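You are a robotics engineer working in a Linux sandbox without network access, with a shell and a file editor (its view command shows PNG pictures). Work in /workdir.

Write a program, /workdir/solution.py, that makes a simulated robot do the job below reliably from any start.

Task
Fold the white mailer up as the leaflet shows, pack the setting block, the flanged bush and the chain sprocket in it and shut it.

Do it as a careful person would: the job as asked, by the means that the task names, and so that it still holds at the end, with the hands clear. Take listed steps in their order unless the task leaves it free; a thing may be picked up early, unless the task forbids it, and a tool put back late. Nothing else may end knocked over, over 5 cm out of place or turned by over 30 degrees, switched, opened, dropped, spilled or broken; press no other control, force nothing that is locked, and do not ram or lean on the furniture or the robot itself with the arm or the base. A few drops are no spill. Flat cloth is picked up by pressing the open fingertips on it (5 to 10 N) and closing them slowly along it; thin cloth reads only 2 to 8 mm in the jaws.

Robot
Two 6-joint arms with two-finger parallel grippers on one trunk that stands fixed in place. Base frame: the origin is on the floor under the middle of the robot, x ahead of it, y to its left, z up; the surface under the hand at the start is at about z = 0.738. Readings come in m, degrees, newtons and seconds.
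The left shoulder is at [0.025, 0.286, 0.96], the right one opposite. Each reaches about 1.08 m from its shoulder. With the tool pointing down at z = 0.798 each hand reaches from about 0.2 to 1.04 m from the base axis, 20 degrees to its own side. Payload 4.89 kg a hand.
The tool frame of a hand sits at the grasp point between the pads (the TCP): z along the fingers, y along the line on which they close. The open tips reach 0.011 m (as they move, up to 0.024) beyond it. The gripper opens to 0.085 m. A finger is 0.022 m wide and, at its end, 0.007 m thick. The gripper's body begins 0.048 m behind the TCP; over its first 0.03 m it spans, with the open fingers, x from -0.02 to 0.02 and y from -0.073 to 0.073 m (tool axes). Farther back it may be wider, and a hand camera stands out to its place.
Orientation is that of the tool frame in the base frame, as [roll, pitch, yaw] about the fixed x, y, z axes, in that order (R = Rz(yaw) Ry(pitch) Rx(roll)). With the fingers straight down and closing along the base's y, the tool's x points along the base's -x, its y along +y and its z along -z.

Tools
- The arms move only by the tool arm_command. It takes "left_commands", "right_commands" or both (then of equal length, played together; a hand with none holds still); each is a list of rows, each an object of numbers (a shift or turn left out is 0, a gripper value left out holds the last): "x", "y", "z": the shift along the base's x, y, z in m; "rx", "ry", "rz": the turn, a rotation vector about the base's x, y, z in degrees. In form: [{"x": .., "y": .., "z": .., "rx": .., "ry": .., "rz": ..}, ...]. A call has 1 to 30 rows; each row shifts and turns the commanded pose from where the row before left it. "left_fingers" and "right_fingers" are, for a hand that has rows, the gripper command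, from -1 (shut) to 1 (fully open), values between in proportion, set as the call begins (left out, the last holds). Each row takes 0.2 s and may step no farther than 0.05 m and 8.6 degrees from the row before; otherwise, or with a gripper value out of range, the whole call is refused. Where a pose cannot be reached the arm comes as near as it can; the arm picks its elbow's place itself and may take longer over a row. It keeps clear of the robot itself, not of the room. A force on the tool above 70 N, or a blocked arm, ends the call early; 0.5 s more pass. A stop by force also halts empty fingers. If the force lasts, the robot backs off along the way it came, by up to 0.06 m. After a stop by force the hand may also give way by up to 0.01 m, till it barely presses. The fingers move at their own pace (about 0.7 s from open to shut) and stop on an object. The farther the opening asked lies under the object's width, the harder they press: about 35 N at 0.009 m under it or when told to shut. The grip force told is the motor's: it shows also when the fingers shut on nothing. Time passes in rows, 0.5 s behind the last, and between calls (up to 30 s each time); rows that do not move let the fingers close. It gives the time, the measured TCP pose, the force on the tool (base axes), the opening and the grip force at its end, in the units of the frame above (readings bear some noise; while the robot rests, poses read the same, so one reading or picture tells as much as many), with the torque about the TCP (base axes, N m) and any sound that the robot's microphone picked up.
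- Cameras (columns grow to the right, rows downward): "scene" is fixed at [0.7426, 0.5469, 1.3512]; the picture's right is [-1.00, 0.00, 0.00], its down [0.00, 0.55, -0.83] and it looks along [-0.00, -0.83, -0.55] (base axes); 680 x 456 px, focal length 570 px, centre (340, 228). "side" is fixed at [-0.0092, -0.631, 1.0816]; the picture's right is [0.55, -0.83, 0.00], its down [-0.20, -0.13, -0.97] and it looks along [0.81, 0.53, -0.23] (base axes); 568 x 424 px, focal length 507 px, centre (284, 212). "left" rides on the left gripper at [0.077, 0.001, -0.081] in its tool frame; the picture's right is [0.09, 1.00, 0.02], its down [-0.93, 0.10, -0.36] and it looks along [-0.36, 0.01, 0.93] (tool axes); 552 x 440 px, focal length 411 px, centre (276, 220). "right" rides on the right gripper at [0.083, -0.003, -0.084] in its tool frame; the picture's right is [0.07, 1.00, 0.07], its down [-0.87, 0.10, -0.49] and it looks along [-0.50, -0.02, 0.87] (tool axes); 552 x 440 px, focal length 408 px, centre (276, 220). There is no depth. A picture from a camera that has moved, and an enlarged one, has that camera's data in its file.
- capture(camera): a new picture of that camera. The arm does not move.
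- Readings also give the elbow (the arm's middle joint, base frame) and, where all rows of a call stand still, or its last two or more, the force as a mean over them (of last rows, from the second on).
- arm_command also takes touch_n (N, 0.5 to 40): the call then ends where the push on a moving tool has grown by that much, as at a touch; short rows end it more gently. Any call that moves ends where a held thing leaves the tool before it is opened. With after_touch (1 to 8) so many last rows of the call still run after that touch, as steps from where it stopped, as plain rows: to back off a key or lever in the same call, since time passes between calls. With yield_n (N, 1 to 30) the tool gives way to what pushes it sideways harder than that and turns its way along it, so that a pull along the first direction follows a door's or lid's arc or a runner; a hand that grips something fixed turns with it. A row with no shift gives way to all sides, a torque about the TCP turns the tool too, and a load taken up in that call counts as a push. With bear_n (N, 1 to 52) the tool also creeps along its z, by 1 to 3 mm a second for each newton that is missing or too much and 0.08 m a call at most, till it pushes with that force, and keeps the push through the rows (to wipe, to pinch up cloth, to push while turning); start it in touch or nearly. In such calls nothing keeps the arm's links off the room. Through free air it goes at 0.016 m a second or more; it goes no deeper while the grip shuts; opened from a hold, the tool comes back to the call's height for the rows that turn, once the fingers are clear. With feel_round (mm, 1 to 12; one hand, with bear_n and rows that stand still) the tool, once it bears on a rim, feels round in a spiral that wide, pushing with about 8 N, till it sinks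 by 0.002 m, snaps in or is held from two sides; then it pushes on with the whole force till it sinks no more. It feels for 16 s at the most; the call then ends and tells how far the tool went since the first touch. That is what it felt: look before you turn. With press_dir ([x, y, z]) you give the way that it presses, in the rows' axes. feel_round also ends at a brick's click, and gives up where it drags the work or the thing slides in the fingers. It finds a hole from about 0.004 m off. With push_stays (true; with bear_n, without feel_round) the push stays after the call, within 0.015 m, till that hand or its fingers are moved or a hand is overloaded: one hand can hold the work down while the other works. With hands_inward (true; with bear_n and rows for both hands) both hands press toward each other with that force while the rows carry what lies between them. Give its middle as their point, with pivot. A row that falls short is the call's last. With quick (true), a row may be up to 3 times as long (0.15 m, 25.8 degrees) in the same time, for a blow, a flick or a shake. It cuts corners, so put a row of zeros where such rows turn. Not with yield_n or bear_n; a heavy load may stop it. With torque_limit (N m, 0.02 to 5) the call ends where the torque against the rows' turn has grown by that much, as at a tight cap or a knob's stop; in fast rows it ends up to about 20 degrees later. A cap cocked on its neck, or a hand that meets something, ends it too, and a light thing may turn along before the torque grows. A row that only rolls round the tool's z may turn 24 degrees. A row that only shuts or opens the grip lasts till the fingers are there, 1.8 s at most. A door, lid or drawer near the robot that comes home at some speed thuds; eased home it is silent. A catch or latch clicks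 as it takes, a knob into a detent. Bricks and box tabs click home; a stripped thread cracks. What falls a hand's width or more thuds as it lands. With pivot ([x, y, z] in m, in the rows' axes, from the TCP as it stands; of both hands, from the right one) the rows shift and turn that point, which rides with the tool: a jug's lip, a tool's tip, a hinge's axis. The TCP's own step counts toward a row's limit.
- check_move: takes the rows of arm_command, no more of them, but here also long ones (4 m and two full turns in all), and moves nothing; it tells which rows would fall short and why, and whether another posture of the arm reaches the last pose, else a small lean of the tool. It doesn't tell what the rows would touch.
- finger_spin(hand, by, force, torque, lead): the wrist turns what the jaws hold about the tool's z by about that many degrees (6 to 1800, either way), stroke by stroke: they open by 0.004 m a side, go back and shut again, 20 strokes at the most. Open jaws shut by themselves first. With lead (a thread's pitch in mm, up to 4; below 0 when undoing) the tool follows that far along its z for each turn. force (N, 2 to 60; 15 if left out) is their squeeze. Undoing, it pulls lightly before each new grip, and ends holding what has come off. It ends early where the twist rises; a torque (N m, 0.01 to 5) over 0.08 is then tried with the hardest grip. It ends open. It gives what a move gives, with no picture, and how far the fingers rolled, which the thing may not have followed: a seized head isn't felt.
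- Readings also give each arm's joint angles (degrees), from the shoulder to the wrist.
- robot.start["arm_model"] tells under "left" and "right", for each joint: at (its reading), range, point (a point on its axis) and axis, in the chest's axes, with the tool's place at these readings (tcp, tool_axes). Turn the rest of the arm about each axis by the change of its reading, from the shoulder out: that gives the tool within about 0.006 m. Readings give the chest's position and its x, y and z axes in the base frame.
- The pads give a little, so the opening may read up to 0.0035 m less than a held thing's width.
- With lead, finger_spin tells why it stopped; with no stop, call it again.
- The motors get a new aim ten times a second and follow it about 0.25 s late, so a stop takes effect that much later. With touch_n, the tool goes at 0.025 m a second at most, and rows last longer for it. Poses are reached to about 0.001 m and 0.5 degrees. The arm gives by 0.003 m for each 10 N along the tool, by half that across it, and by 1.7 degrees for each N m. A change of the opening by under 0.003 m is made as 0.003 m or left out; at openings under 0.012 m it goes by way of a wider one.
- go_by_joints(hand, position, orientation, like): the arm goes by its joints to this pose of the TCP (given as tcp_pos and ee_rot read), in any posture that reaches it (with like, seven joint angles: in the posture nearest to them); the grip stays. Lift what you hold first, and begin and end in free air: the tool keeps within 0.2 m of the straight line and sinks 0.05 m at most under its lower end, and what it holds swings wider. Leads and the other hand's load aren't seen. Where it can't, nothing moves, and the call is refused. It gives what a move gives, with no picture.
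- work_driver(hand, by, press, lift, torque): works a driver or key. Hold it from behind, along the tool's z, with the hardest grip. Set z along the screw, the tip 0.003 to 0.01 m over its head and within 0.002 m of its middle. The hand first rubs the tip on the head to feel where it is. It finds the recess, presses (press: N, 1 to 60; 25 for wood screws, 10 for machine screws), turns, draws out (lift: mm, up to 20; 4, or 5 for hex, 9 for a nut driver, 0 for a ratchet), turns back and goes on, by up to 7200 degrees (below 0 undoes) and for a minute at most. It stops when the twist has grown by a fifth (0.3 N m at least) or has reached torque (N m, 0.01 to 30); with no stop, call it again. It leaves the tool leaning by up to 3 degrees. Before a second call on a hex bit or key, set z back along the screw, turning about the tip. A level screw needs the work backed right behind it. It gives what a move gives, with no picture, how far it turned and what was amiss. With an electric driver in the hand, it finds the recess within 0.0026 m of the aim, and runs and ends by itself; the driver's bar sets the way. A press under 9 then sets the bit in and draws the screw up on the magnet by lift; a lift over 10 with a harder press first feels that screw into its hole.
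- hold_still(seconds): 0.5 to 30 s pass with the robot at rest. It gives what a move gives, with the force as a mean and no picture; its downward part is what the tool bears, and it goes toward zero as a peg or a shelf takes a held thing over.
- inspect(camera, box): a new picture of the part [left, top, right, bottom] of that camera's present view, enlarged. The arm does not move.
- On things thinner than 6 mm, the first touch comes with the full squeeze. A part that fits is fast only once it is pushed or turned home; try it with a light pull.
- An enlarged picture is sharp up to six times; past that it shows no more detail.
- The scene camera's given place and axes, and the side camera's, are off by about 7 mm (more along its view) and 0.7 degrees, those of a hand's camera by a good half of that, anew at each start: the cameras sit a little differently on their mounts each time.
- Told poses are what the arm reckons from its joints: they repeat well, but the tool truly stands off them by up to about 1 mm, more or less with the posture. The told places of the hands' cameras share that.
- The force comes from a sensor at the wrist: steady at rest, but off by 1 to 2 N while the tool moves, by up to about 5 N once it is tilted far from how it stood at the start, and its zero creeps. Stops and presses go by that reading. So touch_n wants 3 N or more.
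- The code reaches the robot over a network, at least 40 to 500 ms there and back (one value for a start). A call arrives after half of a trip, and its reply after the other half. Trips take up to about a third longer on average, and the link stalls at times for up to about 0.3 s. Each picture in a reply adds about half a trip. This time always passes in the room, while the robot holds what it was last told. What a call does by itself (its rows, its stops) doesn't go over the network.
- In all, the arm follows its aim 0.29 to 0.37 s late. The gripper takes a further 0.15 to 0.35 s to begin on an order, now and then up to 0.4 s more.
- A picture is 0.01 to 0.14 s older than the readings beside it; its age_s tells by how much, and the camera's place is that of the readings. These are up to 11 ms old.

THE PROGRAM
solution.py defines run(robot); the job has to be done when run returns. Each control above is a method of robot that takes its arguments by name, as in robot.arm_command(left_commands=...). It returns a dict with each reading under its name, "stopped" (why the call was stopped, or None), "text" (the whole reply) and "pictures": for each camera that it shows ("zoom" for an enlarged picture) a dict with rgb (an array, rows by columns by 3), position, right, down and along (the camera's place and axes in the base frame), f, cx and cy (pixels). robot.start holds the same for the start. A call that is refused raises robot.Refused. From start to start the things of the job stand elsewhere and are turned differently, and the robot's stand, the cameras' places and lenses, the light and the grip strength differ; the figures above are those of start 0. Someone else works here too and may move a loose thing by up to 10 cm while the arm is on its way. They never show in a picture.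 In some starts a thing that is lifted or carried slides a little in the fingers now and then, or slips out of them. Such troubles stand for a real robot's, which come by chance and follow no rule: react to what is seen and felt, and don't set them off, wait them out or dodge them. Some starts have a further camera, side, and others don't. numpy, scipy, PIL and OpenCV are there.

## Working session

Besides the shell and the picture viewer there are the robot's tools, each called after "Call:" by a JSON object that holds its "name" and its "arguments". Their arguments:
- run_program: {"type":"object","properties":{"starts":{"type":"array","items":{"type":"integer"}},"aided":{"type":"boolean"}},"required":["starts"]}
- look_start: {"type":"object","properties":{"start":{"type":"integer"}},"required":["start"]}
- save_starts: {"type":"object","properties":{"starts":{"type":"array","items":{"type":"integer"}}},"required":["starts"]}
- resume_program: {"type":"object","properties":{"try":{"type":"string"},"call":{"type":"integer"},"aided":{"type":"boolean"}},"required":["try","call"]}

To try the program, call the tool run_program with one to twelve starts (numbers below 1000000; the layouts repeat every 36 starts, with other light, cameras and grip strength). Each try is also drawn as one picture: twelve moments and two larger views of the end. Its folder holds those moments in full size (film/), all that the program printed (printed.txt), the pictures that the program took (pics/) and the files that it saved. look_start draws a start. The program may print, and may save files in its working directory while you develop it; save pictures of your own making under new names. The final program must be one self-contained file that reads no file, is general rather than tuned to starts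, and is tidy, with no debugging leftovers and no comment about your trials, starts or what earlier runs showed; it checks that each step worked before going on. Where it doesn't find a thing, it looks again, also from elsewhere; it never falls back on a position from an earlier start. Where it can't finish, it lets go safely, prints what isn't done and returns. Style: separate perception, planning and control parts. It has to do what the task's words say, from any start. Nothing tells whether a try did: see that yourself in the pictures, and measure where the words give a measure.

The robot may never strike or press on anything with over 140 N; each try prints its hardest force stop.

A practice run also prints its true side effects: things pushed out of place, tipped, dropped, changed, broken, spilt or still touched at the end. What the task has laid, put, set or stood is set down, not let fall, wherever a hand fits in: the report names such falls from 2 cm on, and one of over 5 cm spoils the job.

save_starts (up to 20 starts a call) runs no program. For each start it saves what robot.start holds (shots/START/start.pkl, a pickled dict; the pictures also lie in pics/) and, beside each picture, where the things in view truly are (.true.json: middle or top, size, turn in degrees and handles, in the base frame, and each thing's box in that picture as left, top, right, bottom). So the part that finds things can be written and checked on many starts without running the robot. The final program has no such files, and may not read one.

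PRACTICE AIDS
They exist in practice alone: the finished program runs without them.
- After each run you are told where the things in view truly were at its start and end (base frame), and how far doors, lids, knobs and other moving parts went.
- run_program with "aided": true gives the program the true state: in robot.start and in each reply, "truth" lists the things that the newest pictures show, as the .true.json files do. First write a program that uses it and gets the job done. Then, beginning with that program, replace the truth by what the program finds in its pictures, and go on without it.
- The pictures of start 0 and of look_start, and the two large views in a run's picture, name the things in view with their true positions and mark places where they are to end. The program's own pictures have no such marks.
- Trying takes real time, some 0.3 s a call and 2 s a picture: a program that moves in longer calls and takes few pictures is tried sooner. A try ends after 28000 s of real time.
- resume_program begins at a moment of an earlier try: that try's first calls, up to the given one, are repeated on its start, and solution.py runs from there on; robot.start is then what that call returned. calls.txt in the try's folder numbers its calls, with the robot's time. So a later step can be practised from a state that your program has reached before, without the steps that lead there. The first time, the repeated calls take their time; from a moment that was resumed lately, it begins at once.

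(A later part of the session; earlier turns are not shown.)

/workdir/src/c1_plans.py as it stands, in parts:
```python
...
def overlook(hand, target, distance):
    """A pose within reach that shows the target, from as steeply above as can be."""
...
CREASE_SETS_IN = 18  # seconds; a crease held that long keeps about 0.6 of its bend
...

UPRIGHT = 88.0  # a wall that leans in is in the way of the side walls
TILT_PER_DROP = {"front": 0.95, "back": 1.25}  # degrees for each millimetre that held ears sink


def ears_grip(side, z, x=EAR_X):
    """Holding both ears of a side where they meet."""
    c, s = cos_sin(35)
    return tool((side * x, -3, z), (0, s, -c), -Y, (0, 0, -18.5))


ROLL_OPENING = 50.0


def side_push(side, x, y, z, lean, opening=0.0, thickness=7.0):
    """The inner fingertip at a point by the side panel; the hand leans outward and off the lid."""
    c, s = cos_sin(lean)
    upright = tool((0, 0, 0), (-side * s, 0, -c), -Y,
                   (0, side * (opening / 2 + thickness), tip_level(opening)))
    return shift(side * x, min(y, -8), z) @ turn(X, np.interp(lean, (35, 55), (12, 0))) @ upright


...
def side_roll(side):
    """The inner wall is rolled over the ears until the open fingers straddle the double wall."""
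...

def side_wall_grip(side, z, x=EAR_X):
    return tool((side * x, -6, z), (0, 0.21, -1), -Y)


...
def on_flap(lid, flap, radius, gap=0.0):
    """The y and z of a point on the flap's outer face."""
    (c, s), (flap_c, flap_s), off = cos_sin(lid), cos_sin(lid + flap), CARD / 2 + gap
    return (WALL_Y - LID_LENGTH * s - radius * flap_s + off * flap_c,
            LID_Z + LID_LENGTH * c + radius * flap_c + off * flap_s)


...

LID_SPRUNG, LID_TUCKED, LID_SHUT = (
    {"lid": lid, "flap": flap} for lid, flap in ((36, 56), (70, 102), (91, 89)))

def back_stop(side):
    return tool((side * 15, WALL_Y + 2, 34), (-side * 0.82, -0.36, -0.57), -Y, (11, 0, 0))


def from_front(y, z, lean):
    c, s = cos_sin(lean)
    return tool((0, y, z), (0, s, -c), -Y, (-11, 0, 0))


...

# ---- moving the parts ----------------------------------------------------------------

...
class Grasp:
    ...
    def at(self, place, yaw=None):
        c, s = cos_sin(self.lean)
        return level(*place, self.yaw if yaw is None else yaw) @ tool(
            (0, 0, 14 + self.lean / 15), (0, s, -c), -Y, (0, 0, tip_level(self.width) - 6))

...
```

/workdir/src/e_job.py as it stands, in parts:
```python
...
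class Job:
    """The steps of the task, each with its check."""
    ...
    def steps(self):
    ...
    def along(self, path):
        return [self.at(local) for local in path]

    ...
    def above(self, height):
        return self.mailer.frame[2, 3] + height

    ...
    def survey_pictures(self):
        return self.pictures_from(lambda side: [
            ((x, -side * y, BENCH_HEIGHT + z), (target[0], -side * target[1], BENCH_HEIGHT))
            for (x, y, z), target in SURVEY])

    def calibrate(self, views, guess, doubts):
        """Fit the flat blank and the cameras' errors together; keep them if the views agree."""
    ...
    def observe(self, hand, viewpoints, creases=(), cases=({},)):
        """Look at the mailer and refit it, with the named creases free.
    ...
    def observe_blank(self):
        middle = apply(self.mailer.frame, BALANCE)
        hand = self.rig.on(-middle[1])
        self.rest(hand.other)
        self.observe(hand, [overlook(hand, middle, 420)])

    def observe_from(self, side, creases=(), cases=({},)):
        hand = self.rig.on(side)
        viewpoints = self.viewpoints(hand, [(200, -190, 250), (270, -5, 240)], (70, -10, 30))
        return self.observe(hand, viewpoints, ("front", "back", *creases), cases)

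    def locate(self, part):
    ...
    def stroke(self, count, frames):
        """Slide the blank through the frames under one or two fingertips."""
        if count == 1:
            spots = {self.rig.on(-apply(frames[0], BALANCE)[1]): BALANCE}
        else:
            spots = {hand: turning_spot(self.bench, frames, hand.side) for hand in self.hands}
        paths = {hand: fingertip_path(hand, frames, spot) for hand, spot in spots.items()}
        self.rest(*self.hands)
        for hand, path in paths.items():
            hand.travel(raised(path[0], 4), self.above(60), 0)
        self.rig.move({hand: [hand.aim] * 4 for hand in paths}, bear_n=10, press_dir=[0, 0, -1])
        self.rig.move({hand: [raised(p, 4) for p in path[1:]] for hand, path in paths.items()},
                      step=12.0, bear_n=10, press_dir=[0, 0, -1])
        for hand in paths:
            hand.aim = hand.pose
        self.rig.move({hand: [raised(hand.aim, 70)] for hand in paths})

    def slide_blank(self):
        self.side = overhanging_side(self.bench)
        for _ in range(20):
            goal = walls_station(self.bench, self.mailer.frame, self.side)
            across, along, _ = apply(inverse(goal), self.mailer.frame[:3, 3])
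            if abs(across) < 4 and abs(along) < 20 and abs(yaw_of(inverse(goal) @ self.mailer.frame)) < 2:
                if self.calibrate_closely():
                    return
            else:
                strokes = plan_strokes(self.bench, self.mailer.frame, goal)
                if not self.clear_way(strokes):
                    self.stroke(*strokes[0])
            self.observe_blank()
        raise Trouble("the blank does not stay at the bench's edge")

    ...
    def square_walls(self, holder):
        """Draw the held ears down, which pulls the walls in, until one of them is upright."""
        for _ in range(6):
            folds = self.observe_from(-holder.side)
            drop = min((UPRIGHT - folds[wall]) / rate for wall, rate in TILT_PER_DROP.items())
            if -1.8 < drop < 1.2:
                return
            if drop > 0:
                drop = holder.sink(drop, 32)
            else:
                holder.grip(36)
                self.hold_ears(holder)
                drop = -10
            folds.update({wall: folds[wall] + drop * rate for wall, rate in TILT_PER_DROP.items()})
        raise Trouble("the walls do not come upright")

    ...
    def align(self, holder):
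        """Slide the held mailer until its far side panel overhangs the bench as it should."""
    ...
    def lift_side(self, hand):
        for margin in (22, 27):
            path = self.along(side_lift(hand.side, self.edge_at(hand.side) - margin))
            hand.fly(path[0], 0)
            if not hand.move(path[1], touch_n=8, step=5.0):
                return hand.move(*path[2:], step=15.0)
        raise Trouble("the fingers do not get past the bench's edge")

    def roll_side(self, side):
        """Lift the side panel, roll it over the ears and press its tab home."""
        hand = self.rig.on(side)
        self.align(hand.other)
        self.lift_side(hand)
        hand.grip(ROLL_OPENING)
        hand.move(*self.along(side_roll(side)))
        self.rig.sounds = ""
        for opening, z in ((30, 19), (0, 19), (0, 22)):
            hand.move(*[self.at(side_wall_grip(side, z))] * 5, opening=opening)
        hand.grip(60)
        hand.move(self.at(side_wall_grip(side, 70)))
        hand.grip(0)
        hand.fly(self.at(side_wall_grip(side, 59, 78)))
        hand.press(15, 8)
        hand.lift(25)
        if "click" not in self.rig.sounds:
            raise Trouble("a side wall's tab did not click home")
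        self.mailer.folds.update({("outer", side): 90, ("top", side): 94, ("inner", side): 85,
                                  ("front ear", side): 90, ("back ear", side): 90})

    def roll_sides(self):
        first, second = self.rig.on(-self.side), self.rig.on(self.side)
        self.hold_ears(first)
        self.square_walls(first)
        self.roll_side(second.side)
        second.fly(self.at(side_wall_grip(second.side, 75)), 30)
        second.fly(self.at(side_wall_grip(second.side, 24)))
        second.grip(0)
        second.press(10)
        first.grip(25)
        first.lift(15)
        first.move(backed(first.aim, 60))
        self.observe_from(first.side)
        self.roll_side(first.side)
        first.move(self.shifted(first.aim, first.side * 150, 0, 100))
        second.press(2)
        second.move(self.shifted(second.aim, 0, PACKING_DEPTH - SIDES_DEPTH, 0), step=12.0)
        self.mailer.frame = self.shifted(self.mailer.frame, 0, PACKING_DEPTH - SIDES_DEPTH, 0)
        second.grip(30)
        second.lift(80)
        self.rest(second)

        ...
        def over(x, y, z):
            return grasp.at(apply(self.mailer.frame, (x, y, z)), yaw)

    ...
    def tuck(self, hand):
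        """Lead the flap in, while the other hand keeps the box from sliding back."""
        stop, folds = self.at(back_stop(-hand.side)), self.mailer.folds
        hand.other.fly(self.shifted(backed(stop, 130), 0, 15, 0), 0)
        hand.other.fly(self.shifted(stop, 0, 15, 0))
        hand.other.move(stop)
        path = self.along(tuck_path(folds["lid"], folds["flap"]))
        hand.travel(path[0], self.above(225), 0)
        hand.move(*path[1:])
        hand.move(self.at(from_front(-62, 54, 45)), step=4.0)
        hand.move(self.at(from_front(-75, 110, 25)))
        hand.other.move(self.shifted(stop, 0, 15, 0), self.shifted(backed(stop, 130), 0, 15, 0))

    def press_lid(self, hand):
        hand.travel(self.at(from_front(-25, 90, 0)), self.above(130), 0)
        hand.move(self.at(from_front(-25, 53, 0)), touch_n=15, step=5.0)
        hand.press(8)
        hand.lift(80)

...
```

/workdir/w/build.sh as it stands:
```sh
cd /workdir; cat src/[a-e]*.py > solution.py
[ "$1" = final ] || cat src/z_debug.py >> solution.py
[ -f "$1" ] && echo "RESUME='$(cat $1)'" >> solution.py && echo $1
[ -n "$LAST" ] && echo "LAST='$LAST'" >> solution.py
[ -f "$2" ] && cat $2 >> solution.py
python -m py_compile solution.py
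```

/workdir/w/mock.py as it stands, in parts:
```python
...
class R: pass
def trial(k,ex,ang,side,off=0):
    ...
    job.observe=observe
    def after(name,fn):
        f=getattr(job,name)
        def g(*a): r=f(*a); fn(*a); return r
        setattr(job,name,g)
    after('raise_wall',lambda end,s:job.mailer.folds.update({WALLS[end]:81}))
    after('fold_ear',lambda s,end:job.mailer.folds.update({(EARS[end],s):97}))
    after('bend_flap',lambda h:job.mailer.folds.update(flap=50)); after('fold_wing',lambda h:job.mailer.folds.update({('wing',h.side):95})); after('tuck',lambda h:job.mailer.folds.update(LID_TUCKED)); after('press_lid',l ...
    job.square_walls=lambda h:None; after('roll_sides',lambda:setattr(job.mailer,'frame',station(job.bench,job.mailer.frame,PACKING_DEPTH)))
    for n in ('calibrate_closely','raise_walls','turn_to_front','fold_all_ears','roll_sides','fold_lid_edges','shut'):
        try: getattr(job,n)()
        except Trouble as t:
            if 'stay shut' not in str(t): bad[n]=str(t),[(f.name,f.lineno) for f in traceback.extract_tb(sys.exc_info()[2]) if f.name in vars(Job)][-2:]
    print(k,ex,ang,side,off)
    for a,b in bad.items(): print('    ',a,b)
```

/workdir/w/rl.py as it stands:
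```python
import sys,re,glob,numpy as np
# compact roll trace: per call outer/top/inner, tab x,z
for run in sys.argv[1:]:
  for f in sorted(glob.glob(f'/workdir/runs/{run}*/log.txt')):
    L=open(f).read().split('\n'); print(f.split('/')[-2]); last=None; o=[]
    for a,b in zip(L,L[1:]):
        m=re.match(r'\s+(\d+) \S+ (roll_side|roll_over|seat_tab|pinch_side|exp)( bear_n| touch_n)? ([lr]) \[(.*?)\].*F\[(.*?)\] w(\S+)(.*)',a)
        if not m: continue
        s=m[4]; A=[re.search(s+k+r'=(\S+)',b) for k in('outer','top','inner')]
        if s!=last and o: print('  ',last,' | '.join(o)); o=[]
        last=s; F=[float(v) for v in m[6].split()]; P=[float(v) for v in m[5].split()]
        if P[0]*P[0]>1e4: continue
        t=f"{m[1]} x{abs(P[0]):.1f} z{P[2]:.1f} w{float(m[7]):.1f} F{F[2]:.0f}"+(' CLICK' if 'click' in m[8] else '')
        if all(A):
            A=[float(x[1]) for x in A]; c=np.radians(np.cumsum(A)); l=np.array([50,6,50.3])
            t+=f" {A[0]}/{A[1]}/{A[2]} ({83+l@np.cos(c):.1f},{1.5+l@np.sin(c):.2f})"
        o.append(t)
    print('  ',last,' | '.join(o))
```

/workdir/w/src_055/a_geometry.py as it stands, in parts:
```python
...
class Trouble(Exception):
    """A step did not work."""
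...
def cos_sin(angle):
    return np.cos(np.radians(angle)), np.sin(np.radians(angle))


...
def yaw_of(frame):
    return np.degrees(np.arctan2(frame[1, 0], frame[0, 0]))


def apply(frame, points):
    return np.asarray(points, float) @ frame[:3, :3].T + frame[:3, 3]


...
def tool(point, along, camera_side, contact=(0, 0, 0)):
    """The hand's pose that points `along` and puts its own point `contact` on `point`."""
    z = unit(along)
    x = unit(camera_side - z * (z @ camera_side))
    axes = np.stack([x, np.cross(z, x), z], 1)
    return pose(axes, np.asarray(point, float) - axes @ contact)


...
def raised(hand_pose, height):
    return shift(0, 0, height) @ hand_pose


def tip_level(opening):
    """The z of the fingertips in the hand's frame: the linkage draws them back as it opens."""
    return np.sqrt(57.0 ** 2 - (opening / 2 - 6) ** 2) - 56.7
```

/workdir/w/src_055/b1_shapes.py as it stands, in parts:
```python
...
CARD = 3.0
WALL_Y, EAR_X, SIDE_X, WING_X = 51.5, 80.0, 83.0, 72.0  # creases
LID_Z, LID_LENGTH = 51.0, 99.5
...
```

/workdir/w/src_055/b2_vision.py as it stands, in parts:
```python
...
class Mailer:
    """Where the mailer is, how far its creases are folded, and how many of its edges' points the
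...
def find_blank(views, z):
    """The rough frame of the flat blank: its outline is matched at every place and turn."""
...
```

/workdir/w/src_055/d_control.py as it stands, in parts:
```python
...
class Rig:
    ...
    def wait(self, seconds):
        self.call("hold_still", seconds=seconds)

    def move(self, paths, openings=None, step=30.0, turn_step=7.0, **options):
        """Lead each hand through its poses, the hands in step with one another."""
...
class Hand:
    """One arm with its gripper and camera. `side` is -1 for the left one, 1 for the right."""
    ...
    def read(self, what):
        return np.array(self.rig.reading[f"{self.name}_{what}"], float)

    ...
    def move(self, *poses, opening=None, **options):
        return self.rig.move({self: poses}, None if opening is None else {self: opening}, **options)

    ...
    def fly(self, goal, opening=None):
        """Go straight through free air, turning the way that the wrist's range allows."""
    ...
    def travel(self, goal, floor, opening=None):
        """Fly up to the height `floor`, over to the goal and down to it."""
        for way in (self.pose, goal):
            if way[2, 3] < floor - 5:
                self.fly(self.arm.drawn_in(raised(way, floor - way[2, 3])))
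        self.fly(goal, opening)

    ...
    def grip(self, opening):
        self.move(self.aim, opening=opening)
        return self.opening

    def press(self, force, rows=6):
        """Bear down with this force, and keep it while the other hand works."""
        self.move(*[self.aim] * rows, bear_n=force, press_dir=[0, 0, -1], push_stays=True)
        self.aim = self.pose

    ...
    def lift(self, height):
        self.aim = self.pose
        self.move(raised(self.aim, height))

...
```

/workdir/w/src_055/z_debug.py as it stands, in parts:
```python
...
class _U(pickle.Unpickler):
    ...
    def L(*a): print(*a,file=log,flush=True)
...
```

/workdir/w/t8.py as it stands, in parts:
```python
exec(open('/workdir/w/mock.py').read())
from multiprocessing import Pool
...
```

```bash
cd /workdir && grep -H BENCH runs/056*/log.txt | cut -c6-; tail -22 runs/056_start43/log.txt | grep -v observe | sed 's/  */ /g; s/\[ /[/g; s/[lr]\([fb]ear\|top\|inner\|outer\)=[0-9.]* //g; s/ e\[[^]]*\]//' | cut -c1-150; python - <<'EOF'
p='src/e_job.py'; s=open(p).read()
s=s.replace('''        self.rig.move({hand: [raised(hand.aim, 70)] for hand in paths})
''','''        self.rig.move({hand: [raised(hand.aim, 70)] for hand in paths})
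        self.mailer.frame = frames[-1]
''')
s=s.replace('''        self.observe(hand, [overlook(hand, middle, 420)])
''','''        try:
            self.observe(hand, [overlook(hand, middle, 420)])
        except Trouble:
            views = self.survey_pictures()
            if not self.calibrate(views, Mailer(find_blank(views, self.above(0))), {}):
                raise
''')
s=s.replace('''        for _ in range(20):
            goal = walls_station''','''        for _ in range(20):
            self.observe_blank()
            goal = walls_station''')
s=s.replace('''                    self.stroke(*strokes[0])
            self.observe_blank()
''','''                    self.stroke(*strokes[0])
''')
s=s.replace('''            drop = min((UPRIGHT - folds[wall]) / rate for wall, rate in TILT_PER_DROP.items())
''','''            drop = ears_drop(folds)
''').replace("until one of them is upright","until they are upright")
a=s.index("    def roll_side(self"); b=s.index("    def roll_sides(self")
s=s[:a]+'''    def roll_over(self, hand):
        """Stand the side panel up and roll it over the ears; the fingers end astride it."""
        if self.mailer.folds["outer", hand.side] < 20:
            self.align(hand.other)
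            self.lift_side(hand)
            hand.grip(ROLL_OPENING)
            hand.move(*self.along(side_roll(hand.side)))
        else:
            path = self.along(side_regain(hand.side))
            hand.fly(raised(path[0], 50), 30)
            hand.move(*path, step=10.0)

    def seat_tab(self, hand):
        """Squeeze the double wall flat; then the inner finger wipes its tab down into the slot."""
        def astride(z, x=EAR_X):
            return self.at(side_wall_grip(hand.side, z, x))

        for opening, z, x in ((30, 19, EAR_X), (0, 20, EAR_X), (0, 22, EAR_X), (14, 22, EAR_X + 2)):
            hand.move(*[astride(z, x)] * 5, opening=opening)
        hand.move(astride(21, EAR_X + 5.5), astride(16, EAR_X + 5.5), step=1.0)
        hand.move(*[astride(17)] * 5, opening=60)
        hand.move(astride(80))

    def click_home(self, hand):
        hand.travel(self.at(side_wall_grip(hand.side, 59, 78)), self.above(100), 0)
        for force in (18, 27, 36):
            hand.press(force, 8)
            if "click" in self.rig.sounds:
                break
        hand.lift(40)
        return "click" in self.rig.sounds

    def roll_side(self, hand):
        side, self.rig.sounds = hand.side, ""
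        for _ in range(4):
            self.roll_over(hand)
            self.seat_tab(hand)
            cases = [side_folds(side, *angles) for angles in (SIDE_ROLLED, SIDE_SPRUNG)]
            if self.observe_from(side, (), cases)["outer", side] > 80 and self.click_home(hand):
                return self.mailer.folds.update(side_folds(side, *SIDE_LOCKED))
        raise Trouble("a side wall's tab does not click home")

'''+s[b:]
s=s.replace("self.roll_side(second.side)","self.roll_side(second)").replace("self.roll_side(first.side)","self.roll_side(first)")
s=s.replace('''        path = self.along(tuck_path(folds["lid"], folds["flap"]))
        hand.travel(path[0], self.above(225), 0)
        hand.move(*path[1:])
        hand.move(self.at(from_front(-62, 54, 45)), step=4.0)
        hand.move(self.at(from_front(-75, 110, 25)))
''','''        path = self.along(tuck_path(hand.side, folds["lid"], folds["flap"]))
        hand.travel(path[0], self.above(235), TUCK_OPENING)
        hand.move(*path[1:])
        hand.lift(100)
''')
s=s.replace('''        hand.travel(self.at(from_front(-25, 90, 0)), self.above(130), 0)
        hand.move(self.at(from_front(-25, 53, 0)), touch_n=15, step=5.0)
        hand.press(8)
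''','''        hand.travel(self.at(lid_press(90)), self.above(130), 0)
        hand.move(self.at(lid_press(53)), touch_n=15, step=5.0)
        hand.press(8)
        self.rig.wait(CREASE_SETS_IN)
''')
open(p,'w').write(s)
p='src/c1_plans.py'; s=open(p).read()
s=s.replace('''UPRIGHT = 88.0  # a wall that leans in is in the way of the side walls
''','')
s=s.replace('''def ears_grip(''','''def ears_drop(folds):
    """How far to draw the ears down for upright walls; one that leans in would bar the side walls."""
    walls, rates = np.array([(folds[wall], rate) for wall, rate in TILT_PER_DROP.items()]).T
    return min((87.5 - walls.mean()) / rates.mean(), *((89.5 - walls) / rates))


def ears_grip(''')
s=s.replace('''ROLL_OPENING = 50.0

''','''ROLL_OPENING = 50.0
SIDE_SPRUNG, SIDE_ROLLED, SIDE_LOCKED = (51, 52, 63), (90, 80, 99), (90, 94, 85)


def side_folds(side, outer, top, inner):
    return {("outer", side): outer, ("top", side): top, ("inner", side): inner,
            ("front ear", side): 90, ("back ear", side): 90}

''')
s=s.replace('''def side_wall_grip(''','''def side_regain(side):
    """The outer finger stands up a side wall that sprang half open; the inner one rolls it over."""
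    return [side_push(side, x, 0, z, lean, 30, -30) for x, z, lean in (
        (140, 32, 55), (112, 36, 55), (86.5, 45, 55), (86.5, 45, 28), (86.5, 45, 0), (86.5, 19, 0))]


def side_wall_grip(''')
s=s.replace("WALL_Y + 2, 34)","WALL_Y, 34)").replace("((36, 56), (70, 102), (91, 89))","((42, 56), (82, 96), (91, 89))")
a=s.index("def from_front("); b=s.index("# ---- moving the parts")
s=s[:a]+'''def corner_grip(side, lid, flap, radius, gap=0.0):
    """Open fingers over the flap's crease: one tip on the flap and, if it reaches, one on the lid."""
    c, s = cos_sin(flap)
    under_lid = radius * s + (1 - c) * CARD / 2
    c, s = cos_sin(max(0, lid - np.degrees(np.arccos(under_lid / TUCK_OPENING))))
    return tool((0, *on_flap(lid, flap, radius, gap)), (0, s, -c), side * X,
                (0, side * TUCK_OPENING / 2, tip_level(TUCK_OPENING)))


def tuck_path(side, lid, flap):
    """The flap is bent in and the lid drawn down; then the flap slides in past the front finger."""
    path = [corner_grip(side, lid, flap, 29, gap) for gap in (35, 8)]
    for share in steps(0, 1, 0.05)[1:]:
        bend = np.interp(share, (0, 0.25, 0.75), (flap, 97, 110))
        path.append(corner_grip(side, lid + (68 - lid) * share, bend, 29))
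    for lid in steps(70, 84, 2):
        path.append(corner_grip(side, lid, 178 - lid, min(29, LID_LENGTH * cos_sin(lid)[0] - 6),
                                (lid - 70) / 3))
    return path


def lid_press(z):
    return tool((0, -34, z), -Z, -Y)


'''+s[b:]
s=s.replace("LID_SPRUNG, LID_TUCKED","TUCK_OPENING = 38.0\nLID_SPRUNG, LID_TUCKED")
open(p,'w').write(s)
p='w/mock.py'; s=open(p).read()
s=s.replace("    job.square_walls=","    after('seat_tab',lambda h:job.mailer.folds.update(side_folds(h.side,*SIDE_ROLLED)))\n    job.square_walls=")
open(p,'w').write(s)
EOF
sed -i 's/roll_side|roll_over|seat_tab|pinch_side|exp/roll_side|roll_over|seat_tab|click_home/' w/rl.py
python w/t8.py; cat > w/t9.py <<'EOF'
exec(open('/workdir/w/mock.py').read())
for side in (-1,1):
  for P in tuck_path(side,0,48)[::3 if side<0 else 14]+tuck_path(side,0,48)[-1:]:
    t=apply(P,[(0,side*19,tip_level(38)),(0,-side*19,tip_level(38))])
    print(side,t[0,1:],t[1,1:],round(np.degrees(np.arctan2(51.5-t[1,1],t[1,2]-51)),1),round(np.degrees(np.arcsin(P[1,2]))))
print([apply(P,[(0,-15,0),(0,15,0)])[:,[0,2]].ravel() for P in side_regain(1)])
EOF
python w/t9.py
```

```text
056_start37/log.txt:BENCH [636.1   0.  733. ] -9.4
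056_start38/log.txt:BENCH [618.    0.  747.5] 9.0
056_start39/log.txt:BENCH [619.1   0.  742.2] -7.2
056_start41/log.txt:BENCH [625.2   0.  731.5] -13.2
056_start42/log.txt:BENCH [597.2   0.  735.2] 4.2
056_start43/log.txt:BENCH [607.8   0.  745.5] 4.4
 front=89.4 lid=91.5 flap=87.9 lwing=92.8 rwing=90.5 [0.694, 0.009, 0.747] -86.0
SEE #84 call 512 agr 0.70 [693.1 8.3 745.5] -86.5 err [0.9 -1.4 0. ] -0.5 lid=83/92 flap=102/88 lwing=93/93 rwing=93/90
FIXED flap
 513 1105.1 press_lid r [0.9 -35.9 128.8] F[-0.7 -0.9 0.4] w0.0
 front=89.4 lid=91.5 flap=87.9 lwing=92.8 rwing=90.5 [0.694, 0.009, 0.747] -86.0
 515 1106.6 press_lid r [-0.6 -36.2 90.5] F[-0.2 -0.8 0.3] w0.0
 front=89.4 lid=91.5 flap=87.9 lwing=92.8 rwing=90.5 [0.694, 0.009, 0.747] -86.0
 517 1109.2 press_lid touch_n r [-0.7 -35.9 52.7] F[-0.6 -0.6 0.3] w0.0
 front=89.4 lid=91.5 flap=87.9 lwing=92.8 rwing=90.5 [0.694, 0.009, 0.747] -86.0
 519 1111.5 press_lid bear_n r [-0.7 -35.8 47.6] F[0.4 -2.6 7.3] w0.0
 front=89.3 lid=91.5 flap=87.9 lwing=92.8 rwing=90.5 [0.694, 0.009, 0.747] -86.0
 521 1113.2 press_lid r [-0.7 -35.5 124.2] F[-0.4 -1.3 -0.2] w0.0
 front=89.3 lid=91.5 flap=87.9 lwing=92.8 rwing=90.5 [0.694, 0.009, 0.747] -86.0
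SEE #86 call 526 agr 0.62 [693.7 9.1 745.5] -86.1 err [0.2 -0.6 0. ] -0.1 lid=94/92 flap=89/88 lwing=93/93 rwing=93/90
 527 1124.9 rest r [423.8 -202. 319.9] F[-1.1 -0.3 -0.1] w0.0
BENCH [607.8 0. 745.5] 4.4
0 580 -15 1 0
0 630 -15 1 0
0 580 -1 1 0
0 630 15 -1 0
0 580 15 -1 0
0 630 -1 1 0
0 580 1 -1 0
0 630 1 -1 0
-1 [ 54.4 197. ] [ 92.4 197. ] -15.6 0
-1 [ 12.2 159. ] [ 50.2 159. ] 0.7 0
-1 [ -4.7 135.7] [ 33.3 135.7] 12.1 0
-1 [-17.7 122.8] [ 20.3 122.8] 23.5 0
-1 [-27.9 108. ] [ 10.1 108. ] 36.0 0
-1 [-35.   92.1] [ 2.6 97.7] 46.3 8
-1 [-40.3  76. ] [-4.2 87.8] 56.5 18
-1 [-43.3  59.3] [-9.8 77.4] 66.7 28
-1 [-47.7  57.1] [-12.2  70.5] 73.0 21
-1 [-51.7  57.2] [-14.3  63.6] 79.1 10
-1 [-53.8  57.2] [-15.8  59.3] 83.0 3
1 [ 54.4 197. ] [ 92.4 197. ] -15.6 0
1 [-33.   97.5] [  4.8 101.1] 42.9 5
1 [-52.8  57.2] [-15.   61.4] 81.1 6
1 [-53.8  57.2] [-15.8  59.3] 83.0 3
[array([139.7,  31.8, 122.5,  56.3]), array([111.7,  35.8,  94.5,  60.3]), array([86.2, 44.8, 69. , 69.3]), array([86.3, 44.6, 59.8, 58.4]), array([86.5, 44.6, 56.5, 44.6]), array([86.5, 18.6, 56.5, 18.6])]
```

```bash
cd /workdir && cat > w/x.py <<'EOF'
PEEK=('roll_over','seat_tab','click_home','tuck','press_lid')
_mv=Hand.move
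def _mv2(self,*p,**k):
    if len(p)>25 and traceback.extract_stack()[-2].name=='tuck':
        _mv(self,*p[:19],**k); return _mv(self,*p[19:],**k)
    return _mv(self,*p,**k)
Hand.move=_mv2
_seat=Job.seat_tab; _cnt=[0]
def seat_tab(self,hand):
    _cnt[0]+=1; a=yaw_of(self.bench.frame)+90; x=self.bench.frame[0,3]
    if (_cnt[0]==1 and abs(a+7.2)<1 and abs(x-619)<5) or (_cnt[0]==2 and abs(a-4.2)<1 and abs(x-597)<4):
        L('INJECT')
        for o in (30,20): hand.move(*[self.at(side_wall_grip(hand.side,19))]*5,opening=o)
        hand.grip(60); return hand.move(self.at(side_wall_grip(hand.side,80)))
    return _seat(self,hand)
Job.seat_tab=seat_tab
EOF
sh w/build.sh - w/x.py
```

```text
(no output)
```

Call:
{"name": "run_program", "arguments": {"starts": [37,38,39,41,42], "aided": true}}

```text
start 37: the program ran to its end; ended at 786 s after 374 calls; force stops 0; side effects: none; picture: runs/057_start37/film.png
truly, at the start (base frame, m): white mailer middle [0.786, -0.014, 0.736], turned 117.0 degrees; setting block middle [0.981, 0.16, 0.744], turned -137.0 degrees; white mailer inside top [0.782, -0.016, 0.737], turned 117.0 degrees; flanged bush middle [0.64, -0.335, 0.745], turned -166.0 degrees; chain sprocket middle [0.999, 0.094, 0.743], turned -117.0 degrees; white mailer left lid wing middle [0.691, -0.162, 0.736], turned to 0.0 degrees (shut 90.0, open 0.0); white mailer right inner wall middle [0.713, 0.132, 0.736], turned to 0.0 degrees (shut 90.0, open 0.0); white mailer tuck flap middle [0.588, -0.113, 0.736], turned to -0.0 degrees (shut 90.0, open 0.0); white mailer right wall top middle [0.725, 0.108, 0.736], turned to 0.0 degrees (shut 90.0, open 0.0); white mailer left back ear middle [0.765, -0.139, 0.736], turned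 to 0.0 degrees (shut 90.0, open 0.0); white mailer lid middle [0.651, -0.081, 0.736], turned to -0.0 degrees (shut 90.0, open 0.0); white mailer right outer wall middle [0.737, 0.083, 0.736], turned to -0.0 degrees (shut 90.0, open 0.0); white mailer right back ear middle [0.673, 0.044, 0.736], turned to 0.0 degrees (shut 90.0, open 0.0); white mailer left inner wall middle [0.859, -0.159, 0.736], turned to -0.0 degrees (shut 90.0, open 0.0); white mailer left wall top middle [0.847, -0.135, 0.736], turned to -0.0 degrees (shut 90.0, open 0.0); white mailer right front ear middle [0.807, 0.111, 0.736], turned to -0.0 degrees (shut 90.0, open 0.0)
truly, at the end (base frame, m): white mailer middle [0.65, -0.003, 0.736], turned -100.0 degrees; setting block middle [0.933, 0.193, 0.744], turned -136.0 degrees; white mailer inside top [0.654, -0.003, 0.737], turned -100.0 degrees; flanged bush middle [0.64, -0.336, 0.745], turned -166.0 degrees; chain sprocket middle [0.999, 0.094, 0.743], turned -117.0 degrees; white mailer left front ear middle [0.632, 0.081, 0.762], turned to 90.1 degrees (shut 90.0, open 0.0); white mailer front wall middle [0.596, 0.006, 0.76], turned to 82.5 degrees (shut 90.0, open 0.0); white mailer left back ear middle [0.697, 0.07, 0.762], turned to 90.1 degrees (shut 90.0, open 0.0); white mailer left outer wall middle [0.668, 0.104, 0.736], turned to 0.7 degrees (shut 90.0, open 0.0); white mailer left lid wing middle [0.733, 0.074, 0.834], turned to 0.0 degrees (shut 90.0, open 0.0); white mailer left wall top middle [0.673, 0.131, 0.736], turned to 0.4 degrees (shut 90.0, open 0.0); white mailer right lid wing middle [0.703, -0.103, 0.834], turned to -0.2 degrees (shut 90.0, open 0.0); white mailer tuck flap middle [0.729, -0.017, 0.903],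 turned to -0.0 degrees (shut 90.0, open 0.0); white mailer right inner wall middle [0.635, -0.091, 0.787], turned to 64.6 degrees (shut 90.0, open 0.0); white mailer left inner wall middle [0.678, 0.158, 0.737], turned to 0.2 degrees (shut 90.0, open 0.0); white mailer lid middle [0.717, -0.014, 0.833], turned to 0.1 degrees (shut 90.0, open 0.0)
truly, parts that move: white mailer left lid wing turns from 90 (shut) to 0 (open) degrees: 0 at the start, 0 to 0 on the way, 0 at the end; white mailer right inner wall turns from 90 (shut) to 0 (open) degrees: 0 at the start, 0 to 110.4 on the way, 64.6 at the end; white mailer tuck flap turns from 90 (shut) to 0 (open) degrees: -0 at the start, -0 to -0 on the way, -0 at the end; white mailer right wall top turns from 90 (shut) to 0 (open) degrees: 0 at the start, 0 to 96.2 on the way, 48.8 at the end; white mailer left back ear turns from 90 (shut) to 0 (open) degrees: 0 at the start, -1.4 to 167.7 on the way, 90.1 at the end; white mailer lid turns from 90 (shut) to 0 (open) degrees: -0 at the start, -0.4 to 1.4 on the way, 0.1 at the end; white mailer right outer wall turns from 90 (shut) to 0 (open) degrees: -0 at the start, -2.1 to 90 on the way, 51.6 at the end; white mailer right back ear turns from 90 (shut) to 0 (open) degrees: 0 at the start, -5 to 169.3 on the way, 98.1 at the end
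at call 370 ['roll_sides', 'roll_side']
Stopped: a side wall's tab does not click home. Not done: roll the side walls over the ears; pack the parts; fold the lid's wings and flap; shut the lid.

start 38: the program ran to its end; ended at 1438 s after 621 calls; force stops 0; side effects: none; picture: runs/057_start38/film.png
truly, at the start (base frame, m): white mailer middle [0.813, 0.107, 0.749], turned 119.0 degrees; setting block middle [0.927, -0.237, 0.757], turned -151.0 degrees; white mailer inside top [0.81, 0.105, 0.751], turned 119.0 degrees; flanged bush middle [0.813, 0.332, 0.757], turned 171.0 degrees; chain sprocket middle [0.637, 0.185, 0.757], turned 67.0 degrees; white mailer left lid wing middle [0.724, -0.044, 0.749], turned to 0.0 degrees (shut 90.0, open 0.0); white mailer tuck flap middle [0.619, 0.001, 0.749], turned to -0.0 degrees (shut 90.0, open 0.0); white mailer lid middle [0.681, 0.035, 0.749], turned to -0.0 degrees (shut 90.0, open 0.0); white mailer left back ear middle [0.797, -0.018, 0.749], turned to 0.0 degrees (shut 90.0, open 0.0); white mailer back wall middle [0.746, 0.07, 0.749], turned to -0.0 degrees (shut 90.0, open 0.0); white mailer right inner wall middle [0.735, 0.25, 0.749], turned to 0.0 degrees (shut 90.0, open 0.0); white mailer right lid wing middle [0.637, 0.112, 0.749], turned to 0.0 degrees (shut 90.0, open 0.0); white mailer right wall top middle [0.748, 0.226, 0.749], turned to -0.0 degrees (shut 90.0, open 0.0); white mailer left inner wall middle [0.892, -0.035, 0.749], turned to -0.0 degrees (shut 90.0, open 0.0); white mailer left wall top middle [0.879, -0.012, 0.749], turned to -0.0 degrees (shut 90.0, open 0.0); white mailer left outer wall middle [0.865, 0.013, 0.749], turned to -0.0 degrees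 (shut 90.0, open 0.0)
truly, at the end (base frame, m): white mailer middle [0.701, 0.016, 0.749], turned -80.0 degrees; setting block middle [0.681, -0.001, 0.76], turned -81.0 degrees; white mailer inside top [0.705, 0.017, 0.75], turned -80.0 degrees; flanged bush middle [0.73, -0.01, 0.76], turned -173.0 degrees; chain sprocket middle [0.717, 0.052, 0.76], turned 82.0 degrees
truly, parts that move: white mailer left lid wing turns from 90 (shut) to 0 (open) degrees: 0 at the start, -3.4 to 153.8 on the way, 92.1 at the end; white mailer tuck flap turns from 90 (shut) to 0 (open) degrees: -0 at the start, -0 to 107.1 on the way, 87.9 at the end; white mailer lid turns from 90 (shut) to 0 (open) degrees: -0 at the start, -0.5 to 91.5 on the way, 91.5 at the end; white mailer left back ear turns from 90 (shut) to 0 (open) degrees: 0 at the start, -5.2 to 166.7 on the way, 89.4 at the end; white mailer back wall turns from 90 (shut) to 0 (open) degrees: -0 at the start, -0 to 136.8 on the way, 91.2 at the end; white mailer right inner wall turns from 90 (shut) to 0 (open) degrees: 0 at the start, 0 to 111.6 on the way, 85.1 at the end; white mailer right lid wing turns from 90 (shut) to 0 (open) degrees: 0 at the start, 0 to 154.4 on the way, 92.5 at the end; white mailer right wall top turns from 90 (shut) to 0 (open) degrees: -0 at the start, -0 to 99.4 on the way, 94 at the end
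The mailer is folded, packed and shut.

start 39: the program ran to its end; ended at 1070 s after 514 calls; force stops 0; side effects: none; picture: runs/057_start39/film.png
truly, at the start (base frame, m): white mailer middle [0.805, 0.123, 0.744], turned 57.0 degrees; setting block middle [0.946, 0.418, 0.753], turned 108.0 degrees; white mailer inside top [0.801, 0.125, 0.746], turned 57.0 degrees; flanged bush middle [0.804, 0.324, 0.753], turned -122.0 degrees; chain sprocket middle [0.847, -0.275, 0.752], turned -119.0 degrees; white mailer tuck flap middle [0.619, 0.243, 0.744], turned to -0.0 degrees (shut 90.0, open 0.0); white mailer right lid wing middle [0.726, 0.28, 0.744], turned to 0.0 degrees (shut 90.0, open 0.0); white mailer lid middle [0.678, 0.204, 0.744], turned to -0.0 degrees (shut 90.0, open 0.0); white mailer left inner wall middle [0.716, -0.014, 0.744], turned to 0.0 degrees (shut 90.0, open 0.0); white mailer right back ear middle [0.797, 0.249, 0.744], turned to 0.0 degrees (shut 90.0, open 0.0); white mailer left wall top middle [0.731, 0.009, 0.744], turned to -0.0 degrees (shut 90.0, open 0.0); white mailer left back ear middle [0.686, 0.078, 0.744], turned to 0.0 degrees (shut 90.0, open 0.0); white mailer left lid wing middle [0.629, 0.13, 0.744], turned to 0.0 degrees (shut 90.0, open 0.0); white mailer back wall middle [0.741, 0.164, 0.744], turned to -0.0 degrees (shut 90.0, open 0.0); white mailer left outer wall middle [0.746, 0.032, 0.744], turned to -0.0 degrees (shut 90.0, open 0.0); white mailer left front ear middle [0.812, -0.003, 0.744], turned to -0.0 degrees (shut 90.0, open 0.0)
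truly, at the end (base frame, m): white mailer middle [0.699, -0.009, 0.744], turned -97.0 degrees; setting block middle [0.675, -0.019, 0.756], turned 82.0 degrees; white mailer inside top [0.703, -0.01, 0.746], turned -97.0 degrees; flanged bush middle [0.719, -0.042, 0.756], turned -121.0 degrees; chain sprocket middle [0.723, 0.021, 0.755], turned -136.0 degrees
truly, parts that move: white mailer tuck flap turns from 90 (shut) to 0 (open) degrees: -0 at the start, -0 to 105.8 on the way, 87.9 at the end; white mailer right lid wing turns from 90 (shut) to 0 (open) degrees: 0 at the start, -2.8 to 155.4 on the way, 93.1 at the end; white mailer lid turns from 90 (shut) to 0 (open) degrees: -0 at the start, -0.7 to 91.5 on the way, 91.5 at the end; white mailer left inner wall turns from 90 (shut) to 0 (open) degrees: 0 at the start, 0 to 109 on the way, 85 at the end; white mailer right back ear turns from 90 (shut) to 0 (open) degrees: 0 at the start, -3.5 to 166.5 on the way, 89.4 at the end; white mailer left wall top turns from 90 (shut) to 0 (open) degrees: -0 at the start, -0 to 99.4 on the way, 94.1 at the end; white mailer left back ear turns from 90 (shut) to 0 (open) degrees: 0 at the start, -1.4 to 165.1 on the way, 89.4 at the end; white mailer left lid wing turns from 90 (shut) to 0 (open) degrees: 0 at the start, 0 to 155.6 on the way, 93.2 at the end
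The mailer is folded, packed and shut.

start 41: the program ran to its end; ended at 1254 s after 558 calls; force stops 0; side effects: none; picture: runs/057_start41/film.png
truly, at the start (base frame, m): white mailer middle [0.807, -0.12, 0.733], turned 81.0 degrees; setting block middle [1.015, 0.195, 0.742], turned 89.0 degrees; white mailer inside top [0.803, -0.12, 0.735], turned 81.0 degrees; flanged bush middle [0.84, 0.233, 0.741], turned -176.0 degrees; chain sprocket middle [0.782, -0.335, 0.741], turned 130.0 degrees; white mailer left lid wing middle [0.643, -0.186, 0.733], turned to 0.0 degrees (shut 90.0, open 0.0); white mailer left back ear middle [0.717, -0.21, 0.733], turned to 0.0 degrees (shut 90.0, open 0.0); white mailer left inner wall middle [0.782, -0.281, 0.733], turned to -0.0 degrees (shut 90.0, open 0.0); white mailer left wall top middle [0.786, -0.255, 0.733], turned to -0.0 degrees (shut 90.0, open 0.0); white mailer left outer wall middle [0.79, -0.227, 0.733], turned to -0.0 degrees (shut 90.0, open 0.0); white mailer right lid wing middle [0.671, -0.009, 0.733], turned to 0.0 degrees (shut 90.0, open 0.0); white mailer lid middle [0.658, -0.097, 0.733], turned to -0.0 degrees (shut 90.0, open 0.0); white mailer right back ear middle [0.749, -0.008, 0.733], turned to 0.0 degrees (shut 90.0, open 0.0); white mailer right inner wall middle [0.832, 0.041, 0.733], turned to 0.0 degrees (shut 90.0, open 0.0); white mailer back wall middle [0.732, -0.109, 0.733], turned to -0.0 degrees (shut 90.0, open 0.0); white mailer tuck flap middle [0.588, -0.086, 0.733], turned to -0.0 degrees (shut 90.0, open 0.0)
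truly, at the end (base frame, m): white mailer middle [0.707, -0.019, 0.733], turned -105.0 degrees; setting block middle [0.682, -0.026, 0.744], turned 76.0 degrees; white mailer inside top [0.711, -0.02, 0.735], turned -105.0 degrees; flanged bush middle [0.723, -0.055, 0.744], turned -179.0 degrees; chain sprocket middle [0.737, 0.006, 0.744], turned 113.0 degrees
truly, parts that move: white mailer left lid wing turns from 90 (shut) to 0 (open) degrees: 0 at the start, 0 to 155.4 on the way, 93.1 at the end; white mailer left back ear turns from 90 (shut) to 0 (open) degrees: 0 at the start, -1.4 to 165.9 on the way, 89.4 at the end; white mailer left inner wall turns from 90 (shut) to 0 (open) degrees: -0 at the start, -0 to 109.4 on the way, 84.9 at the end; white mailer left wall top turns from 90 (shut) to 0 (open) degrees: -0 at the start, -0 to 99.4 on the way, 94.2 at the end; white mailer left outer wall turns from 90 (shut) to 0 (open) degrees: -0 at the start, -0.6 to 90.5 on the way, 89.4 at the end; white mailer right lid wing turns from 90 (shut) to 0 (open) degrees: 0 at the start, -3.4 to 155.1 on the way, 92.9 at the end; white mailer lid turns from 90 (shut) to 0 (open) degrees: -0 at the start, -1 to 91.5 on the way, 91.5 at the end; white mailer right back ear turns from 90 (shut) to 0 (open) degrees: 0 at the start, -4.4 to 166.4 on the way, 89.4 at the end
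The mailer is folded, packed and shut.

start 42: the program ran to its end; ended at 744 s after 367 calls; force stops 0; side effects: none; picture: runs/057_start42/film.png
truly, at the start (base frame, m): white mailer middle [0.759, 0.001, 0.737], turned -95.0 degrees; setting block middle [0.861, 0.27, 0.746], turned 178.0 degrees; white mailer inside top [0.763, 0.0, 0.739], turned -95.0 degrees; flanged bush middle [0.678, -0.256, 0.745], turned 151.0 degrees; chain sprocket middle [0.748, 0.228, 0.744], turned 10.0 degrees; white mailer right inner wall middle [0.746, -0.162, 0.737], turned to 0.0 degrees (shut 90.0, open 0.0); white mailer right front ear middle [0.676, -0.095, 0.737], turned to -0.0 degrees (shut 90.0, open 0.0); white mailer right wall top middle [0.748, -0.135, 0.737], turned to -0.0 degrees (shut 90.0, open 0.0); white mailer right outer wall middle [0.75, -0.107, 0.737], turned to -0.0 degrees (shut 90.0, open 0.0); white mailer right back ear middle [0.825, -0.107, 0.737], turned to 0.0 degrees (shut 90.0, open 0.0); white mailer front wall middle [0.683, 0.007, 0.737], turned to 0.0 degrees (shut 90.0, open 0.0); white mailer left inner wall middle [0.771, 0.163, 0.737], turned to 0.0 degrees (shut 90.0, open 0.0); white mailer left front ear middle [0.692, 0.108, 0.737], turned to -0.0 degrees (shut 90.0, open 0.0); white mailer left wall top middle [0.769, 0.136, 0.737], turned to -0.0 degrees (shut 90.0, open 0.0); white mailer left outer wall middle [0.767, 0.108, 0.737], turned to -0.0 degrees (shut 90.0, open 0.0); white mailer right lid wing middle [0.903, -0.101, 0.737], turned to 0.0 degrees (shut 90.0, open 0.0)
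truly, at the end (base frame, m): white mailer middle [0.613, 0.003, 0.737], turned -85.0 degrees; setting block middle [0.861, 0.27, 0.746], turned 178.0 degrees; white mailer inside top [0.617, 0.003, 0.739], turned -85.0 degrees; flanged bush middle [0.706, -0.352, 0.745], turned 151.0 degrees; chain sprocket middle [0.793, 0.336, 0.744], turned 10.0 degrees; white mailer right front ear middle [0.587, -0.08, 0.763], turned to 89.8 degrees (shut 90.0, open 0.0); white mailer front wall middle [0.558, -0.002, 0.761], turned to 82.3 degrees (shut 90.0, open 0.0); white mailer right back ear middle [0.653, -0.074, 0.764], turned to 89.9 degrees (shut 90.0, open 0.0); white mailer right outer wall middle [0.622, -0.105, 0.737], turned to 0.9 degrees (shut 90.0, open 0.0); white mailer right lid wing middle [0.688, -0.081, 0.836], turned to 0.1 degrees (shut 90.0, open 0.0); white mailer right wall top middle [0.624, -0.133, 0.738], turned to 0.4 degrees (shut 90.0, open 0.0); white mailer right inner wall middle [0.627, -0.16, 0.739], turned to 0.3 degrees (shut 90.0, open 0.0); white mailer lid middle [0.68, 0.009, 0.835], turned to -0.3 degrees (shut 90.0, open 0.0); white mailer back wall middle [0.668, 0.008, 0.761], turned to 80.5 degrees (shut 90.0, open 0.0); white mailer tuck flap middle [0.692, 0.009, 0.904], turned to 0.0 degrees (shut 90.0, open 0.0); white mailer left front ear middle [0.573, 0.08, 0.763], turned to 89.2 degrees (shut 90.0, open 0.0)
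truly, parts that move: white mailer right inner wall turns from 90 (shut) to 0 (open) degrees: 0 at the start, 0 to 0.3 on the way, 0.3 at the end; white mailer right front ear turns from 90 (shut) to 0 (open) degrees: -0 at the start, -6.1 to 166.9 on the way, 89.8 at the end; white mailer right wall top turns from 90 (shut) to 0 (open) degrees: -0 at the start, -0 to 0.4 on the way, 0.4 at the end; white mailer right outer wall turns from 90 (shut) to 0 (open) degrees: -0 at the start, -0.7 to 0.9 on the way, 0.9 at the end; white mailer right back ear turns from 90 (shut) to 0 (open) degrees: 0 at the start, -1.2 to 165 on the way, 89.9 at the end; white mailer front wall turns from 90 (shut) to 0 (open) degrees: 0 at the start, 0 to 137.7 on the way, 82.3 at the end; white mailer left inner wall turns from 90 (shut) to 0 (open) degrees: 0 at the start, 0 to 111.1 on the way, 64.7 at the end; white mailer left front ear turns from 90 (shut) to 0 (open) degrees: -0 at the start, -2.9 to 165.5 on the way, 89.2 at the end
at call 363 ['roll_sides', 'roll_side']
Stopped: a side wall's tab does not click home. Not done: roll the side walls over the ears; pack the parts; fold the lid's wings and flap; shut the lid.
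```

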